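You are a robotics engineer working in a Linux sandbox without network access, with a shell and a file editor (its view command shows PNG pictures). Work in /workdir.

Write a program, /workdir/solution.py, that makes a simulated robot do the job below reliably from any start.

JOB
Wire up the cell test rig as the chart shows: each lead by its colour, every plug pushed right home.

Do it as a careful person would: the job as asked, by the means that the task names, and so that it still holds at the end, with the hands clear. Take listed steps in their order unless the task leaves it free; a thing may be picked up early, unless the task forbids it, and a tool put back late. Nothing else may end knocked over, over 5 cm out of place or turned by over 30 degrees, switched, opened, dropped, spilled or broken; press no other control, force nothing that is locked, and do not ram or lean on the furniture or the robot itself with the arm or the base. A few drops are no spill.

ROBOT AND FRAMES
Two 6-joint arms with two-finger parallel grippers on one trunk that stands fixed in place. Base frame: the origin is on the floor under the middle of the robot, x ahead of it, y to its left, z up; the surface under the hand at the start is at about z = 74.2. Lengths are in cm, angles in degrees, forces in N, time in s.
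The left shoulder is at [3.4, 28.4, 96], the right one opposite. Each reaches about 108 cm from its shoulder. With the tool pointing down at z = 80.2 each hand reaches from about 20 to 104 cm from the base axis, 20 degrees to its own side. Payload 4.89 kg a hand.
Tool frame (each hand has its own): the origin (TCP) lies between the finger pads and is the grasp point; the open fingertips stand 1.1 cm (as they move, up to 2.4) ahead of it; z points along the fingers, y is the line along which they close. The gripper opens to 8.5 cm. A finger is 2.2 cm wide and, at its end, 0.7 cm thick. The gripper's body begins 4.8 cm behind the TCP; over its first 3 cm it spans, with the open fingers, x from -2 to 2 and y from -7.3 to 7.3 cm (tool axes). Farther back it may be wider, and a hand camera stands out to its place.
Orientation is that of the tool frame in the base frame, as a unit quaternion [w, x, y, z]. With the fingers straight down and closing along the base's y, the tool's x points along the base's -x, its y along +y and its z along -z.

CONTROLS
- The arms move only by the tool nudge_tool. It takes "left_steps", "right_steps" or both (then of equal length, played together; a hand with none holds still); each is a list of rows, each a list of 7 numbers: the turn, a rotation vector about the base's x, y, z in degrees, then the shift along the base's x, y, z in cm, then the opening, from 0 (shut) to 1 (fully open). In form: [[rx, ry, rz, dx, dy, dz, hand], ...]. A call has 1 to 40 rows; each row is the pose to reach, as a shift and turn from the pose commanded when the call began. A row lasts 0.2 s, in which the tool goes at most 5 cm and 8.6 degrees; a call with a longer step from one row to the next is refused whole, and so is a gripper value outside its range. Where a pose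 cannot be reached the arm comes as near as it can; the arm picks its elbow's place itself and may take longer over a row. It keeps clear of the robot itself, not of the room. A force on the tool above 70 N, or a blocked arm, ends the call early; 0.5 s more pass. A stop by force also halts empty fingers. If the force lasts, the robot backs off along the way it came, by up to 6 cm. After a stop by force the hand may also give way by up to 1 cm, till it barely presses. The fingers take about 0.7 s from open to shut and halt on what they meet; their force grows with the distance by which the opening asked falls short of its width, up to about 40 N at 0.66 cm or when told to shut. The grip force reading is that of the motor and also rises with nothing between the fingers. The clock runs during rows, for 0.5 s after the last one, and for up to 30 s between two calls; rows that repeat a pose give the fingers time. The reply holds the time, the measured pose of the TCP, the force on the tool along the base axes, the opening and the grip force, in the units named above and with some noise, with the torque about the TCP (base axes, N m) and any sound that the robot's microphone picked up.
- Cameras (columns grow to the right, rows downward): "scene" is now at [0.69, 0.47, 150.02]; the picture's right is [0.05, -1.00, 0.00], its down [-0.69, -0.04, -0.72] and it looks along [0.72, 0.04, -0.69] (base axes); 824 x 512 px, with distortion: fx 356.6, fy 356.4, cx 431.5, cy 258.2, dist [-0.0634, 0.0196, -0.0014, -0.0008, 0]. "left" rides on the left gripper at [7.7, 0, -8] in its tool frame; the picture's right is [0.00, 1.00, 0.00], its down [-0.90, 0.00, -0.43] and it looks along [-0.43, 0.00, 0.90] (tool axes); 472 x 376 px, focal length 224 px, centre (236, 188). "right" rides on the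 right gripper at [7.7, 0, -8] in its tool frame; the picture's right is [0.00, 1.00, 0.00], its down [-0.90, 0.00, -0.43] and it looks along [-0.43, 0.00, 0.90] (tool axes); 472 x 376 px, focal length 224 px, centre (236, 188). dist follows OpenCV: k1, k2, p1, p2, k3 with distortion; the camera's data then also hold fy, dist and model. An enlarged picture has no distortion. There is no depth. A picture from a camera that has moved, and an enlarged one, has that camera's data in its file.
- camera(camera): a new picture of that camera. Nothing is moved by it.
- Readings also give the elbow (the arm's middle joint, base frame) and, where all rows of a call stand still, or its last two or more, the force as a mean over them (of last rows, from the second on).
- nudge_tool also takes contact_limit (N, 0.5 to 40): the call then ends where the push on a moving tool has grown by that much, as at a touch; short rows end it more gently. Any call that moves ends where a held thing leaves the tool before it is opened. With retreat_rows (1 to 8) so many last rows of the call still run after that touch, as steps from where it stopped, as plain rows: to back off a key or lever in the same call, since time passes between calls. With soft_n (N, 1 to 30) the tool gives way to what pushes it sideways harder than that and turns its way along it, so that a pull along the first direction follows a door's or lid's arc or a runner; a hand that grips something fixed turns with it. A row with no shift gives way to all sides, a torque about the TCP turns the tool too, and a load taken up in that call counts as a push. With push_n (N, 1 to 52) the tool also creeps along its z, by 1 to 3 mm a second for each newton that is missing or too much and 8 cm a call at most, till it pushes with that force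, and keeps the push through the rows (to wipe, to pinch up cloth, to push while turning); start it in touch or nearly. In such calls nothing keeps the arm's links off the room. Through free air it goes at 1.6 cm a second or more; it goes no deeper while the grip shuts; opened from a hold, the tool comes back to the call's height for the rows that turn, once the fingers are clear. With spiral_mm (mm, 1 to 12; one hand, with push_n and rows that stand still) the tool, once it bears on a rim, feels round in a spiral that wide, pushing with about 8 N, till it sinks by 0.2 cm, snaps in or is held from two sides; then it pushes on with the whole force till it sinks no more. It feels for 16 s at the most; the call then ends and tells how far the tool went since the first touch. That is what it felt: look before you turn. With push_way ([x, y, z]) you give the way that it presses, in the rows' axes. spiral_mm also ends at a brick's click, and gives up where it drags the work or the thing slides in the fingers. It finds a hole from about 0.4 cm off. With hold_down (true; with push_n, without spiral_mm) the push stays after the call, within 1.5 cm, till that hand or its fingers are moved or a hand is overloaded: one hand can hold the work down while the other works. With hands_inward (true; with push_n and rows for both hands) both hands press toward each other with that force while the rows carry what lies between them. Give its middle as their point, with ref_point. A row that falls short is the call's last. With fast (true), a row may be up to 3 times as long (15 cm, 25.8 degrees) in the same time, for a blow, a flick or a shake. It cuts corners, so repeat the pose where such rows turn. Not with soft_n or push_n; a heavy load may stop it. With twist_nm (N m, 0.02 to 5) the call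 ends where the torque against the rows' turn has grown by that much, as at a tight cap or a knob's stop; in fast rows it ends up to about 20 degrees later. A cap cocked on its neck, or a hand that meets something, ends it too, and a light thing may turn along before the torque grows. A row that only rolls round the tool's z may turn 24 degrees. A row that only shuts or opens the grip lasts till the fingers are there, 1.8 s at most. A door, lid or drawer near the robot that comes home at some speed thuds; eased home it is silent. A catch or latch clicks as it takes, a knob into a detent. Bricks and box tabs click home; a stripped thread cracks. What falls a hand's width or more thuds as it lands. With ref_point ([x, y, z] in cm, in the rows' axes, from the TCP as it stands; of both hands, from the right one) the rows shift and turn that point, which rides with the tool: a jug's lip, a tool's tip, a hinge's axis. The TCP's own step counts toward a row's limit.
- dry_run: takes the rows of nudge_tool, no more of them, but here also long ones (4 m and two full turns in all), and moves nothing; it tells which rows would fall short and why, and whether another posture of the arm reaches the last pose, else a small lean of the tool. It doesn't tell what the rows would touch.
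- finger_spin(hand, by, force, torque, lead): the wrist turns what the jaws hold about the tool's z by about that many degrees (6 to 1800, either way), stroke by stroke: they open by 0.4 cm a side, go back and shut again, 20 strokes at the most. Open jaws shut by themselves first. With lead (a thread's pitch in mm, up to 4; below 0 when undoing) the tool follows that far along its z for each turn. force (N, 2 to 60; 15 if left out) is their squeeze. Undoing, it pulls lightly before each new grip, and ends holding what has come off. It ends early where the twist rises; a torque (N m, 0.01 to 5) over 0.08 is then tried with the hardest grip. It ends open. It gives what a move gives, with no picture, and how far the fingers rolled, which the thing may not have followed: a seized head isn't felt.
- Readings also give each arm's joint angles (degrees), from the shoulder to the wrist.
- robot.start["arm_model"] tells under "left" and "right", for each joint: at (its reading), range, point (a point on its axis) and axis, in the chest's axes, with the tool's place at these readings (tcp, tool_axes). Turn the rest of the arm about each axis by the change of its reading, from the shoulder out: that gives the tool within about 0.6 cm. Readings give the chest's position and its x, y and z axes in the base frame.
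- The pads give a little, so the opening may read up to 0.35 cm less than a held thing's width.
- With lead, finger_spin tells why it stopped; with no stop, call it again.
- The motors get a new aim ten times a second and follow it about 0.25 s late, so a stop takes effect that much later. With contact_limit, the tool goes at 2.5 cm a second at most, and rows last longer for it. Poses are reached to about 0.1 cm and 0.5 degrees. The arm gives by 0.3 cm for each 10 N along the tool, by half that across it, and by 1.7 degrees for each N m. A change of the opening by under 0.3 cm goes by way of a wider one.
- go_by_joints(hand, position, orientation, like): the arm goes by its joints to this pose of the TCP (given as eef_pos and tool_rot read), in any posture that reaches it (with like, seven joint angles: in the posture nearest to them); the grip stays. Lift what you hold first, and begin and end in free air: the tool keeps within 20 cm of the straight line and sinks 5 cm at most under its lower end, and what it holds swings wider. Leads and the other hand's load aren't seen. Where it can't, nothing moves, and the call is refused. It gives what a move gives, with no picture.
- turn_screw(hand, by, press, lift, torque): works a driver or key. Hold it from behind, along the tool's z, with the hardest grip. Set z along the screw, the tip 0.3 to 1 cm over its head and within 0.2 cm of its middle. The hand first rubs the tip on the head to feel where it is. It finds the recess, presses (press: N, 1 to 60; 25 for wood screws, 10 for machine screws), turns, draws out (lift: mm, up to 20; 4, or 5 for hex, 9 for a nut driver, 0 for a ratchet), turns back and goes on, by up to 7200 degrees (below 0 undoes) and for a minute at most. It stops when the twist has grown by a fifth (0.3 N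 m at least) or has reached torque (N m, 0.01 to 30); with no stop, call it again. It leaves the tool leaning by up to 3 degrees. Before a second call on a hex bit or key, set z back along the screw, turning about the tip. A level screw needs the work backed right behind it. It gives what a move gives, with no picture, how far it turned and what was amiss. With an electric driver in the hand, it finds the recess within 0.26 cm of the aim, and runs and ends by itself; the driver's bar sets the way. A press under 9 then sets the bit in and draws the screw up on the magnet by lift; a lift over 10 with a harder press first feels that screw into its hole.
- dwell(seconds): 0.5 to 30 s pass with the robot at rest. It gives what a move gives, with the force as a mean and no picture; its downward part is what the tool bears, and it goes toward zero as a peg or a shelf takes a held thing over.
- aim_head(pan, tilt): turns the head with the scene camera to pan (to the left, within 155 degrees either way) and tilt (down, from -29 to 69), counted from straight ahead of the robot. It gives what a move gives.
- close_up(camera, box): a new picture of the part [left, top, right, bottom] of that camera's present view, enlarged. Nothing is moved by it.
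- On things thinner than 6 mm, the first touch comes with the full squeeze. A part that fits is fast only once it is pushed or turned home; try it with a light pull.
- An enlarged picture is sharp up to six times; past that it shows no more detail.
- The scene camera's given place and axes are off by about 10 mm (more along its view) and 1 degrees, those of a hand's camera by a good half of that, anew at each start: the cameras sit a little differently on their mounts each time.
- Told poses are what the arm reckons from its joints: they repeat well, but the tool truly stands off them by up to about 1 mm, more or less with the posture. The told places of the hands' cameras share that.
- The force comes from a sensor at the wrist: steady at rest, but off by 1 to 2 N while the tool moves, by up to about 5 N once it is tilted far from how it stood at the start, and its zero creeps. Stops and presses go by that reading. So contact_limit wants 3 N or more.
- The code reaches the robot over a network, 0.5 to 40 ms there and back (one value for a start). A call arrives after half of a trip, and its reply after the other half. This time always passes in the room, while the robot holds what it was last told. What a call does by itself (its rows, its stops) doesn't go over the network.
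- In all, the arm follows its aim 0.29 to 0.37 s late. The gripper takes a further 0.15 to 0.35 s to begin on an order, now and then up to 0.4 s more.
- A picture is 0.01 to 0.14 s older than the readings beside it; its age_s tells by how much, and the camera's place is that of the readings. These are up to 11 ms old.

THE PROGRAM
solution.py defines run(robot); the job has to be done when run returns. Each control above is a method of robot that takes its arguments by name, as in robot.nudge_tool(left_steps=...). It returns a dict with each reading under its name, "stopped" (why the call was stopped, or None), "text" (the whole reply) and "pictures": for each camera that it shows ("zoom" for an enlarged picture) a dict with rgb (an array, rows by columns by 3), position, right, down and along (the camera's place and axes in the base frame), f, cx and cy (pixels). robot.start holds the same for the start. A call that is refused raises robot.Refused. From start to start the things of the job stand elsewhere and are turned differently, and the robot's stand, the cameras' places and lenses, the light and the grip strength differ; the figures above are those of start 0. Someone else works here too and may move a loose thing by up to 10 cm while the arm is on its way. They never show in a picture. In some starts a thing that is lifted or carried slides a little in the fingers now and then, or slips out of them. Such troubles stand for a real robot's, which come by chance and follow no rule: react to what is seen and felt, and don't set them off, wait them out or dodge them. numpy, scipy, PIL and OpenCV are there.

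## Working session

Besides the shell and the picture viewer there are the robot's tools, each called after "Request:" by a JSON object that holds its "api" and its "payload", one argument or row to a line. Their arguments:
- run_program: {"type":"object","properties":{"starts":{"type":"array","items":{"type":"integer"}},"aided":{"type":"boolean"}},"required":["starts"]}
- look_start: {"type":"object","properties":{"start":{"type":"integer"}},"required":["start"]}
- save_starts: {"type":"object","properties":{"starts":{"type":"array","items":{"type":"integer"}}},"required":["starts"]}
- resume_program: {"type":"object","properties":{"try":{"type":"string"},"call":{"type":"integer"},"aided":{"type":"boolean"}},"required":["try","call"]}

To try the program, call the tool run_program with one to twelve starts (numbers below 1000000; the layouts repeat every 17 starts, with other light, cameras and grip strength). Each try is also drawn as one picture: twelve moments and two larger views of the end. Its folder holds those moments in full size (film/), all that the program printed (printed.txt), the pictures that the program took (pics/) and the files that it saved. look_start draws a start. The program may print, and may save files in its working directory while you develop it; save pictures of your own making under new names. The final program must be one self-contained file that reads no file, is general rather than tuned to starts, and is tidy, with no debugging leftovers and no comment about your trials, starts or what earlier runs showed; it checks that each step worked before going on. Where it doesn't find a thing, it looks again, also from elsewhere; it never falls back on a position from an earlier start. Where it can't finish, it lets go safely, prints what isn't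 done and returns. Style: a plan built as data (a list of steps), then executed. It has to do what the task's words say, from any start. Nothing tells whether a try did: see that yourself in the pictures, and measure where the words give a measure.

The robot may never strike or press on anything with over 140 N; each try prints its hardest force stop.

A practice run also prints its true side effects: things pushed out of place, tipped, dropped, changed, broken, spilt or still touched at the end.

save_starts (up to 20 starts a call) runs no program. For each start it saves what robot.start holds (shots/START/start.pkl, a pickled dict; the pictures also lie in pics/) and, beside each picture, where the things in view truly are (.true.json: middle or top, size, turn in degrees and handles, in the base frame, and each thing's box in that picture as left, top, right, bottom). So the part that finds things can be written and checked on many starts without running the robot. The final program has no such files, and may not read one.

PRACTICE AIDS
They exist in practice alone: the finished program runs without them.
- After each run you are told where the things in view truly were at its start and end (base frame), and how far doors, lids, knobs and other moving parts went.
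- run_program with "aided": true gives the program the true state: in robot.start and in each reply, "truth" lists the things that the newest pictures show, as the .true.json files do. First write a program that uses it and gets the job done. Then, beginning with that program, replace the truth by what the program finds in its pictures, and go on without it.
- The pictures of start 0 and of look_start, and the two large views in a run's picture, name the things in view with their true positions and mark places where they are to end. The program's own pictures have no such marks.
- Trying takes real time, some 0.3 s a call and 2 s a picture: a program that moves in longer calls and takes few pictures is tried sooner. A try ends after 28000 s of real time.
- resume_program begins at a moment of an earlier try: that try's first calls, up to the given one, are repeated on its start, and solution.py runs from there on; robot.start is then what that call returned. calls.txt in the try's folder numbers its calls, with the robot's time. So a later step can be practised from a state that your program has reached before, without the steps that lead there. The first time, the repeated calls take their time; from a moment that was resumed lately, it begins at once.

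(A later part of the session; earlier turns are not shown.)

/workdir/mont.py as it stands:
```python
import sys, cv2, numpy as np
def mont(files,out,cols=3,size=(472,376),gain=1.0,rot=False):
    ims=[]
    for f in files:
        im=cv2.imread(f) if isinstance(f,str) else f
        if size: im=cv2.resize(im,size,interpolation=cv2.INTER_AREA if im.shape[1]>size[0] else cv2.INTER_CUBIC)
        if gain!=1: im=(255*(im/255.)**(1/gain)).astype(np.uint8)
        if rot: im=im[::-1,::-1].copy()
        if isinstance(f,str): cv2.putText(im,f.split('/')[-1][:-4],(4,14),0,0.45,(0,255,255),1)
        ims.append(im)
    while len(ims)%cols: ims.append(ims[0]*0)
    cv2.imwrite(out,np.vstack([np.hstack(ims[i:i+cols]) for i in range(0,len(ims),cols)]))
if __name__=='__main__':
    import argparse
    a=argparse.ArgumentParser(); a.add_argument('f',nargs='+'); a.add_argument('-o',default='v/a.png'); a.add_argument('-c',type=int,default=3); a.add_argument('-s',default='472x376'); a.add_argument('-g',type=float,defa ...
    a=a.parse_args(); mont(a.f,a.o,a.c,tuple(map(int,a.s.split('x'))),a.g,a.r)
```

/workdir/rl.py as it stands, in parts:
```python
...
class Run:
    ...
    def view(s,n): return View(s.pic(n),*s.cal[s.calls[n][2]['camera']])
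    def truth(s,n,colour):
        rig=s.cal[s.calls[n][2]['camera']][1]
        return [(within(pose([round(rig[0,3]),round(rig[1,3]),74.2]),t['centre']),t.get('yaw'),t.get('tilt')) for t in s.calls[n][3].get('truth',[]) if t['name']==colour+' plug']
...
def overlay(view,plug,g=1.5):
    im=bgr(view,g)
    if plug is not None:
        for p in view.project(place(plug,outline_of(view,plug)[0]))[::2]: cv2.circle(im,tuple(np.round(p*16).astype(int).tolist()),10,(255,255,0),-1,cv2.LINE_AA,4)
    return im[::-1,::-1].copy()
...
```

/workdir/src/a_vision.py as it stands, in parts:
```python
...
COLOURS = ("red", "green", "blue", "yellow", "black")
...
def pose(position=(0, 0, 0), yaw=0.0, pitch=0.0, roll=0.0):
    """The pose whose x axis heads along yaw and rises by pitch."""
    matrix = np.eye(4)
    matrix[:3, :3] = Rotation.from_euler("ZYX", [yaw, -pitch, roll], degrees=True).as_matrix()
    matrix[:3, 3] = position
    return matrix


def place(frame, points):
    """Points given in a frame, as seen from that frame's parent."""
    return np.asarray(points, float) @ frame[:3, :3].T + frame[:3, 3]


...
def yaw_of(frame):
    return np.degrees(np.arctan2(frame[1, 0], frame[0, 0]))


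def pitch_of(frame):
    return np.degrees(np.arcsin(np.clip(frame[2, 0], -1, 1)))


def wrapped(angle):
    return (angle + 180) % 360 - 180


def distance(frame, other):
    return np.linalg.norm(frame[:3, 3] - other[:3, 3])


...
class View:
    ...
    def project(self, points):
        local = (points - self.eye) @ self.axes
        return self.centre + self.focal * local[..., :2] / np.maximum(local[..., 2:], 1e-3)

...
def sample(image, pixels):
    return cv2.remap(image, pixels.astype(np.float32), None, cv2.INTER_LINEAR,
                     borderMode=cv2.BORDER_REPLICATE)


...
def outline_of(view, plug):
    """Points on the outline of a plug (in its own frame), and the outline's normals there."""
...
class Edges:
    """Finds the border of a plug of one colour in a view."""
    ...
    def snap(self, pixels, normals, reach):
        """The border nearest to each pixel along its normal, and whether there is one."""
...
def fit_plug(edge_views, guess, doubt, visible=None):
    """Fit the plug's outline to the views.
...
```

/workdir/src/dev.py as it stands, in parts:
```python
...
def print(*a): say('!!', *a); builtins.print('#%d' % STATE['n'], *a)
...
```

View /workdir/v/a.png

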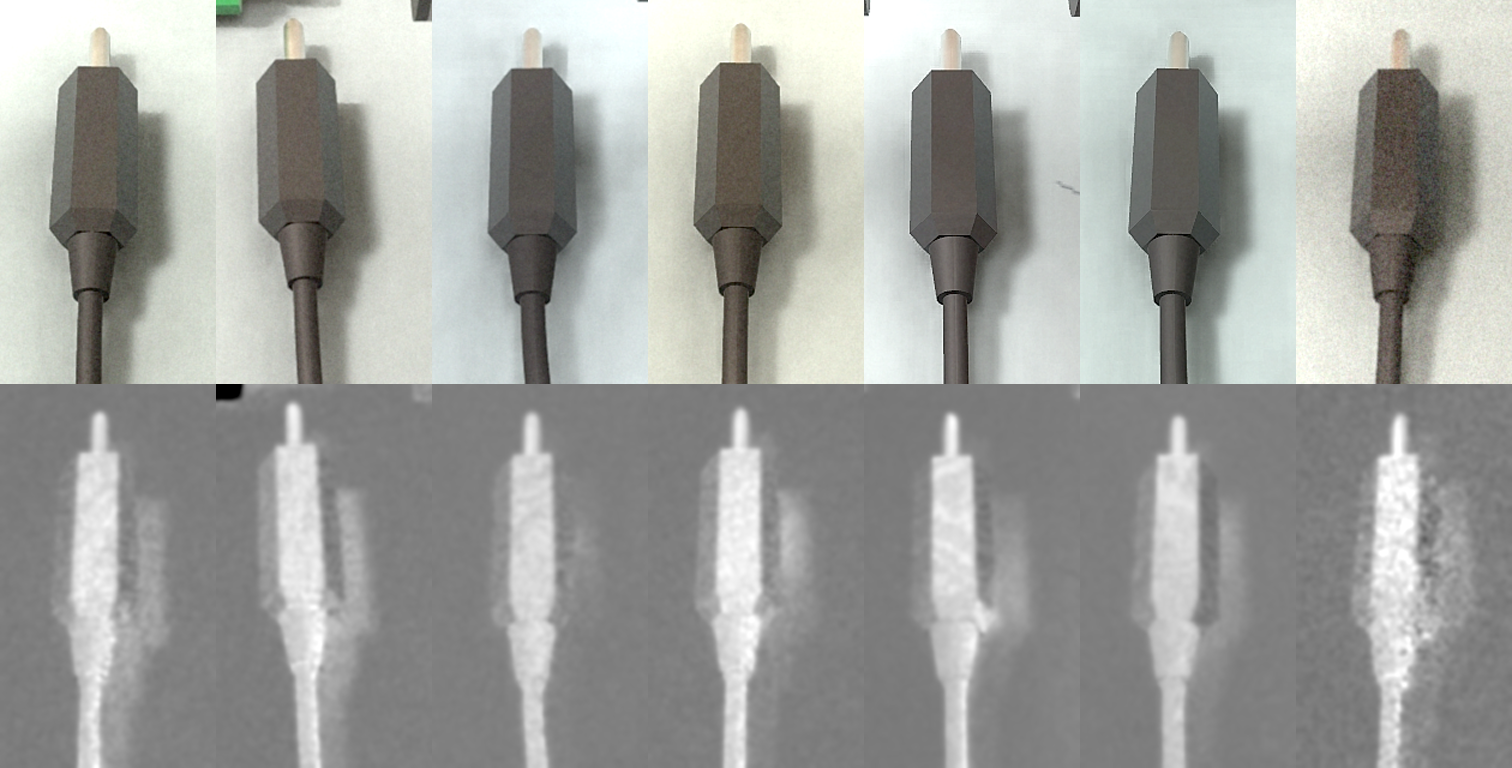

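```bash
cd /workdir && sed -n '/^#25[4-9] /p;/^#26[0-9] /p;/^#40[4-9] /p;/^#41[0-6] /p' runs/009_start3/trace.txt | cut -c1-170; echo; grep -c spiral runs/009_*/trace.txt; grep -c snap runs/009_*/trace.txt; for d in runs/009_*; do echo $d $(grep " gap " $d/trace.txt | awk '{printf "%s ",$6}'); echo "    " $(grep landing $d/trace.txt | cut -d' ' -f6- | tr '\n' ' '); done
```

```text
#255 t352     r {'contact_limit': 6} [71.79, 11.07, 76.77] F [-0.5, -1.7, 3.1] w 2.0 
#256 t353     r {} [71.79, 11.07, 76.77] F [-0.4, -1.6, 3.1] w 2.0 
#259 t358     r {'contact_limit': 15} [72.24, 7.89, 76.87] F [1.7, -0.1, 0.4] w 2.0 
#261 t360     r {} [72.25, 7.88, 76.8] F [0.3, -1.0, 0.6] w 1.25 
#265 t368   held [0.60 -0.04 -1.71 y0.0 p-11.4] -> [-0.38 -0.03 -1.64 y0.1 p-18.6] [0.56, 0.61, 0.31, 0.33, 0.5, 0.51, 0.31, 0.1, 1.0, 1.0] err [0.04 0.03 0.02] yaw -3 ti
#265 t368 !! plug yellow: the yellow plug has slid too far in the fingers
#268 t373     r {'contact_limit': 4} [76.96, -14.28, 76.98] F [0.2, -0.7, 0.2] w 1.25 
#269 t374     r {} [76.97, -14.27, 77.03] F [0.6, -0.2, 2.0] w 2.53 
#405 t580   held [0.59 -0.01 -2.09 y-0.2 p-10.8] -> [0.33 0.01 -2.26 y0.6 p-13.8] [1.0, 1.0] err [-0.24 -0.04  0.27] yaw 1 tilt 89
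#407 t583     l {'contact_limit': 7} [85.09, 4.93, 80.98] F [-0.1, 1.1, 0.7] w 1.25 ['stopped in row 5 (left hand):']
#408 t589     l {'push_n': 14, 'spiral_mm': 5} [86.56, 4.96, 81.23] F [-1.3, 1.0, 0.1] w 1.25 ['the left tool went since the first touch: [0.74, 0.04, 0.17]', 'heard: sna
#409 t591     l {} [86.59, 4.94, 81.26] F [-16.1, 3.6, 3.6] w 1.25 
#410 t592     l {} [86.62, 4.94, 81.25] F [-21.5, 4.6, 3.4] w 1.25 
#411 t593     l {} [86.59, 4.95, 81.21] F [-10.0, 2.6, 1.7] w 1.25 
#412 t595     l {} [86.59, 4.96, 81.2] F [-6.3, 2.2, 1.4] w 1.25 
#413 t596     l {} [86.58, 4.96, 81.2] F [0.9, 0.9, 0.4] w 2.53 
#416 t600   gap blue 3 -0.03 [0.89, 0.88, 0.89, 0.88, 0.89, 0.86] err [ 0.13 -0.03  0.1 ] yaw 1 tilt 89

runs/009_start10/trace.txt:0
runs/009_start12/trace.txt:0
runs/009_start3/trace.txt:1
runs/009_start4/trace.txt:0
runs/009_start7/trace.txt:0
runs/009_start8/trace.txt:0
runs/009_start10/trace.txt:5
runs/009_start12/trace.txt:10
runs/009_start3/trace.txt:10
runs/009_start4/trace.txt:10
runs/009_start7/trace.txt:10
runs/009_start8/trace.txt:10
runs/009_start10 -0.01 0.02 0.01 -0.0 0.03
     [-0.45 2.5 ] [2.1 2. ] [0.7 2. ] [-0.45 2.5 ] [-0.45 2.5 ] [-0.45 2.5 ] [-0.45 2.5 ] [-0.45 2.5 ] [-0.45 2.5 ] [-0.45 2.5 ] [-0.45 2.5 ]
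runs/009_start12 -0.01 -0.02 0.06 0.02 0.03 0.02 -0.06 -0.02 -0.0 0.08 0.01 0.01 0.04 0.07 -0.02 0.07 0.04 -0.02 -0.01 -0.0
     [2.8 2. ] [4.5 0.2] [-0.45 2.5 ] [-0.45 2.5 ] [-0.45 2.5 ] [-0.45 2.5 ] [-0.45 2.5 ] [-0.45 2.5 ] [-0.45 2.5 ] [2.1 2. ] [-0.45 2.5 ] [-0.45 2.5 ]
runs/009_start3 0.01 0.03 0.04 0.05 -0.01 0.03 0.02 -0.04 0.07 -0.03 0.03 0.03 0.02 -0.01 -0.0 0.04 0.03 -0.01 0.01 0.02
     [2.8 2. ] [-0.45 2.5 ] [-4.2 1.3] [-0.45 2.5 ] [-0.45 2.5 ] [-0.45 2.5 ] [-0.45 2.5 ] [2.8 2. ] [-1.4 2. ] [2.1 2. ] [2.8 2. ] [-0.45 2.5 ] [-0.45 2.5 ]
runs/009_start4 0.04 0.01 0.04 0.05 0.05 0.03 0.03 0.02 0.03 0.01 0.01 0.02 0.01 -0.0 0.04 0.07 0.03 -0.01 0.03 0.04
     [-0.45 2.5 ] [-0.45 2.5 ] [-0.45 2.5 ] [-0.45 2.5 ] [-0.45 2.5 ] [-0.45 2.5 ] [-0.45 2.5 ] [-0.45 2.5 ] [-0.45 2.5 ] [-0.45 2.5 ] [-0.45 2.5 ] [-0.45 2.5 ]
runs/009_start7 0.03 -0.01 0.04 0.05 0.04 0.03 -0.02 0.02 0.06 0.09 0.04 0.06 0.05 0.11 0.07 0.06 0.03 0.06 -0.0 0.02
     [2.1 2. ] [-0.45 2.5 ] [-0.45 2.5 ] [-0.45 2.5 ] [-0.45 2.5 ] [-0.45 2.5 ] [-0.45 2.5 ] [-0.45 2.5 ] [-0.45 2.5 ] [-0.45 2.5 ] [-0.45 2.5 ] [-0.45 2.5 ]
runs/009_start8 0.02 0.01 0.07 0.02 -0.01 -0.01 -0.01 0.02 0.01 0.02 -0.0 -0.02 0.02 0.05 -0.01 0.09 0.02 0.02 0.01 0.03
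     [2.8 2. ] [-0.45 2.5 ] [-0.45 2.5 ] [-1.4 2. ] [-0.45 2.5 ] [-0.45 2.5 ] [-0.45 2.5 ] [-0.45 2.5 ] [-0.45 2.5 ] [-0.45 2.5 ] [-0.45 2.5 ] [2.8 2. ] [-0.45 2.5 ] [-0.45 2.5 ]
```

```bash
cd /workdir && python3 - <<'E'
from rl import *
ims=[]
for d,n in (('009_start3',405),('009_start3',265),('009_start8',409),('008_start11',375)):
    r=Run(d); f=max([l for l in r.log if l[1]=='fit' and l[0]==n],key=lambda l:l[3][1])
    ims.append(overlay(r.view(n),f[3][0],2)[:,100:380]); print(Rotation.from_matrix(f[3][0][:3,:3]).as_euler('ZYX',degrees=True), r.calls[n-1][3][r.calls[n][2]['camera']+'_width'])
mont(ims,'v/a.png',4,(385,517)); print('ok')
E
```

```text
[ 0.56  2.62 30.72] 1.25
[ 1.59  7.13 39.65] 1.25
[-0.28  1.39  2.06] 1.45
[-0.08 -0.88 34.44] 1.29
ok
```

View /workdir/v/a.png

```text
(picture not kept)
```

```bash
cd /workdir && cat > bench.py <<'E'
import rl
from rl import *
def cases(pat):
    T=[];H=[]
    for d in sorted(glob.glob('/workdir/runs/'+pat)):
        r=Run(d); seen=set()
        for l in r.log:
            if l[1]!='fit' or l[0] in seen: continue
            seen.add(l[0]); ns,g=l[2]; n=ns[-1]; side=r.calls[n][2]['camera']; prev=r.calls[n-1][3]
            best=max([m for m in r.log if m[1]=='fit' and m[0]==l[0]],key=lambda m:m[3][1])
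            ts=[(np.linalg.norm(t[0]-g[:3,3]),c,t) for c in COLOURS for t in r.truth(n,c)]
            if not ts: continue
            _,c,t=min(ts,key=lambda x:x[0])
            if len(ns)==2: T.append((d[-11:],n,c,[r.view(k) for k in ns],g,t))
            elif prev[side+'_width']<1.7: H.append((d[-11:],n,c,r.view(n),best[2][1],t,prev[side+'_width']))
    return T,H
E
cat > t1.py <<'E'
from bench import *
T,H=cases('00[89]_*'); print(len(T),len(H))
# shape: residual along normals by part, two-view fits of coloured plugs
rows=[]
for d,n,c,vs,g,t in T[::2]:
    if c=='black': continue
    E=[Edges(v,c,g[:3,3]) for v in vs]; p,s=fit_plug(E,g,np.array([.4,.3,.3,4,4,8]))
    if s<.8: continue
    p=pose(p[:3,3],yaw_of(p),pitch_of(p))
    for e in E:
        P,N=outline_of(e.view,p); px=e.view.project(place(p,P)); b,f=e.snap(px,N,.12)
        res=((b-px)*N).sum(1)/e.scale
        rows+=[(*P[i],res[i]) for i in range(len(P)) if f[i]]
R=np.array(rows)
for lo,hi in ((1.49,1.6),(0,1.49),(-1.49,0),(-1.51,-1.49),(-1.65,-1.51),(-1.8,-1.65),(-2.1,-1.8),(-2.4,-2.1),(-2.69,-2.4),(-2.8,-2.69)):
    m=(R[:,0]>lo)&(R[:,0]<=hi); print(lo,hi,m.sum(),np.median(R[m,3]).round(3))
class E2(Edges):
    def __init__(s,*a):
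        super().__init__(*a); s.logs=np.log(cv2.GaussianBlur(s.view.rgb.astype(np.float32),(0,0),1.0)+10)
    def strength(s,px,N): return np.linalg.norm(sample(s.logs,px+1.5*N)-sample(s.logs,px-1.5*N),axis=-1)/1.7
out=[]
for d,n,c,v,g,t,w in H:
    turn=np.linalg.inv(pose(g[:3,3],yaw_of(g),pitch_of(g)))@g
    p,s=fit_plug([Edges(v,c,g[:3,3])],g,np.array([.4,.05,.2,1.5,6,8]),lambda P:np.abs(place(turn,P)[:,1])<w/2-.1)
    q,s2=fit_plug([E2(v,c,g[:3,3])],p,np.array([.3,.05,.2,1.5,6,8]))
    e=[place(x,[.15,0,0])-t[0] for x in (p,q)]
    out.append([*e[0],*e[1],s,s2,w])
    if w<1.4 or c=='black' or np.abs(e[1]).max()>.2: print(d,n,c,np.array(out[-1]))
out=np.array(out); print(out.mean(0),out.std(0))
E
python3 t1.py
```

```text
88 66
1.49 1.6 1559 -0.0
0 1.49 2471 -0.002
-1.49 0 2414 -0.002
-1.51 -1.49 58 -0.02
-1.65 -1.51 357 -0.006
-1.8 -1.65 377 0.01
-2.1 -1.8 393 0.007
-2.4 -2.1 588 0.003
-2.69 -2.4 565 -0.003
-2.8 -2.69 86 -0.019
008_start11 80 red [-0.08 -0.02  0.11  0.39 -0.03 -0.27  1.    0.93  1.45]
008_start11 104 red [-0.07  0.05  0.06  0.52  0.05 -0.44  1.    0.96  1.45]
008_start11 128 black [-0.17  0.01  0.05  0.3   0.01 -0.34  1.    0.89  1.45]
008_start11 152 black [-0.04  0.01  0.01  0.22  0.   -0.19  1.    0.73  1.45]
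008_start11 176 green [-0.04 -0.03  0.06  0.48 -0.04 -0.35  1.    0.93  1.45]
008_start11 208 green [-0.02  0.05 -0.02  0.53  0.03 -0.46  1.    0.93  1.45]
008_start11 260 yellow [ 0.03  0.01 -0.08  0.6   0.   -0.55  1.    0.94  1.45]
008_start11 292 yellow [-0.01  0.01 -0.    0.58  0.01 -0.5   0.96  0.96  1.45]
008_start11 336 blue [ 0.03  0.02  0.01  0.54  0.   -0.17  1.    0.76  1.45]
008_start11 375 blue [-0.23 -0.05  0.17  0.05 -0.01 -0.06  1.    0.78  1.29]
009_start10 64 green [ 0.1   0.01 -0.09  0.51  0.   -0.47  1.    0.94  1.45]
009_start10 96 red [ 0.06  0.03 -0.06  0.49  0.03 -0.45  1.    0.96  1.45]
009_start10 129 red [ 0.01  0.03  0.01  0.2   0.01 -0.14  1.    0.91  1.36]
009_start10 159 black [-0.   -0.03 -0.1   0.44 -0.05 -0.49  0.98  0.91  1.45]
009_start10 242 black [-0.03  0.06  0.    0.45  0.06 -0.41  0.98  0.93  1.45]
009_start12 69 red [-0.07 -0.02  0.06  0.29 -0.   -0.25  1.    0.94  1.24]
009_start12 100 black [ 0.03  0.02  0.03 -0.37 -0.02  0.36  1.    0.63  1.31]
009_start12 127 black [ 0.11  0.04 -0.01  0.58  0.06 -0.39  1.    0.93  1.44]
009_start12 156 green [ 0.04  0.    0.    0.34  0.02 -0.24  1.    0.86  1.44]
009_start12 183 green [ 0.08  0.   -0.04  0.37  0.03 -0.28  1.    0.83  1.44]
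009_start12 259 yellow [ 0.06 -0.   -0.1   0.31 -0.04 -0.26  0.84  0.88  1.28]
009_start12 287 yellow [ 0.17  0.06 -0.05  0.59  0.12 -0.4   1.    0.95  1.44]
009_start12 341 blue [ 0.12  0.04 -0.08  0.44  0.06 -0.36  1.    0.91  1.44]
009_start12 368 blue [-0.06  0.02 -0.01  0.45  0.04 -0.43  1.    0.93  1.44]
/009_start3 69 red [ 0.05 -0.01 -0.01  0.46 -0.   -0.34  1.    0.92  1.44]
/009_start3 97 red [-0.    0.01  0.01  0.46  0.03 -0.37  1.    0.95  1.44]
/009_start3 129 black [ 0.03  0.03 -0.    0.32  0.04 -0.25  1.    0.86  1.44]
/009_start3 157 black [-0.05  0.04 -0.01  0.38  0.02 -0.35  1.    0.85  1.44]
/009_start3 206 yellow [ 0.04  0.01 -0.08  0.52  0.08 -0.45  1.    0.96  1.44]
/009_start3 265 yellow [ 0.07  0.01 -0.09  0.04  0.03 -0.05  1.    0.85  1.25]
/009_start3 292 green [-0.05  0.04  0.02  0.46  0.02 -0.36  0.92  0.92  1.44]
/009_start3 324 yellow [ 0.07  0.05  0.01  0.5  -0.02 -0.37  0.98  0.93  1.44]
/009_start3 378 blue [-0.05  0.04  0.08  0.53  0.02 -0.38  0.98  0.93  1.44]
/009_start3 405 blue [-0.28 -0.02  0.17  0.17 -0.03 -0.2   1.    0.74  1.25]
/009_start4 67 green [ 0.01  0.02 -0.05 -0.02  0.   -0.01  0.98  0.79  1.31]
/009_start4 121 black [ 0.12  0.02 -0.09  0.27  0.04 -0.25  0.91  0.55  1.44]
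/009_start4 149 red [-0.05  0.01  0.03  0.37 -0.01 -0.35  1.    0.96  1.44]
/009_start4 176 black [-0.04  0.03  0.09  0.38  0.02 -0.29  1.    0.93  1.44]
/009_start4 207 red [ 0.01  0.04 -0.06  0.49  0.02 -0.52  1.    0.96  1.44]
/009_start4 257 yellow [-0.06  0.06  0.08 -0.28  0.25  0.2   1.    0.66  1.44]
/009_start4 284 yellow [-0.03  0.01  0.02  0.5  -0.02 -0.49  0.98  0.93  1.44]
/009_start4 333 blue [-0.04  0.    0.03 -0.32 -0.09  0.31  0.96  0.75  1.44]
/009_start4 360 blue [-0.06 -0.01  0.02 -0.41 -0.08  0.38  0.95  0.73  1.44]
/009_start7 69 red [ 0.03 -0.01 -0.01  0.32 -0.   -0.21  0.98  0.82  1.44]
/009_start7 98 black [ 0.12  0.02 -0.02  0.43  0.03 -0.25  1.    0.87  1.44]
/009_start7 128 black [-0.09  0.07  0.03  0.31  0.07 -0.24  0.94  0.87  1.44]
/009_start7 156 green [-0.09 -0.01 -0.01  0.31 -0.01 -0.34  0.98  0.89  1.44]
/009_start7 186 green [ 0.01  0.03 -0.04  0.4   0.02 -0.38  1.    0.94  1.44]
/009_start7 213 red [-0.01 -0.03  0.05  0.41 -0.03 -0.23  0.98  0.94  1.44]
/009_start7 261 yellow [ 0.12 -0.02 -0.07  0.55 -0.07 -0.34  0.98  0.94  1.44]
/009_start7 289 yellow [ 0.13 -0.02 -0.02  0.25  0.05  0.06  0.98  0.63  1.44]
/009_start7 339 blue [-0.05  0.02  0.02  0.42  0.   -0.41  1.    0.94  1.44]
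/009_start7 367 blue [-0.01  0.03 -0.01  0.41  0.04 -0.22  0.96  0.77  1.44]
/009_start8 68 red [-0.06  0.03  0.    0.4   0.07 -0.37  0.96  0.86  1.45]
/009_start8 115 black [-0.07 -0.01  0.09 -0.35 -0.07  0.33  0.91  0.73  1.45]
/009_start8 150 red [-0.01 -0.01  0.    0.41  0.03 -0.33  0.98  0.63  1.45]
/009_start8 178 black [ 0.06  0.02 -0.03  0.35  0.06 -0.26  0.98  0.81  1.45]
/009_start8 207 green [ 0.06 -0.01 -0.03 -0.2  -0.04  0.2   0.94  0.59  1.45]
/009_start8 234 green [-0.1  -0.    0.1  -0.41 -0.04  0.35  0.96  0.75  1.32]
/009_start8 300 yellow [ 0.27 -0.04 -0.17  0.6  -0.   -0.2   0.98  0.68  1.45]
/009_start8 380 blue [-0.04  0.05 -0.03 -0.29 -0.    0.21  0.96  0.75  1.32]
[-0.    0.01  0.    0.29  0.01 -0.22  0.98  0.84  1.42] [0.09 0.03 0.07 0.28 0.05 0.24 0.03 0.12 0.06]
```

```bash
cd /workdir && cat > t2.py <<'E'
from bench import *
import time
T,H=cases('00[89]_*')
class E2(Edges):
    def strength(s,px,N):
        L=[sample(s.light,px+k*N) for k in (-4.5,-1.5,1.5,4.5)]
        oi,oo=(sample(s.own,px+k*N) for k in (-3,3))
        step=L[2]-L[1]-s.K*np.maximum(np.minimum(L[3]-L[2],L[1]-L[0]),0)
        return np.maximum(step/(L[3]+15),0)*(0.2+0.8*oi)*(1-s.O*oo)
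D=np.array([.4,.3,.3,4,4,8])
for K,O in ((0,.7),(1,.7),(1,.3)):
    E2.K=K;E2.O=O; good=[];bad=[];t0=time.time()
    for d,n,c,vs,g,t in T:
        if c!='black' or (d.endswith('10') and 180<n<230): continue
        E=[E2(v,c,g[:3,3]) for v in vs]; tp=pose(t[0],t[1]+90 if abs(wrapped(t[1]+90-yaw_of(g)))<90 else t[1]-90)@pose([-.15,0,0])
        for off in ([0,0,0],[-.3,-.3,-3],[0,.3,3],[-.5,-.6,-6],[.4,0,0]):
            p,s=fit_plug(E,tp@pose([*off[:2],0],off[2]),D)
            (good if distance(p,tp)<.25 else bad).append(s)
    print(K,O,len(good),np.percentile(good,[0,10,50]),len(bad),np.percentile(bad,[50,90,100]),round(time.time()-t0))
E
python3 t2.py
```

```text
0 0.7 55 [0.5  0.78 0.87] 25 [0.24 0.37 0.42] 11
1 0.7 65 [0.32 0.76 0.86] 15 [0.16 0.24 0.32] 10
1 0.3 64 [0.67 0.88 0.92] 16 [0.21 0.32 0.37] 10
```

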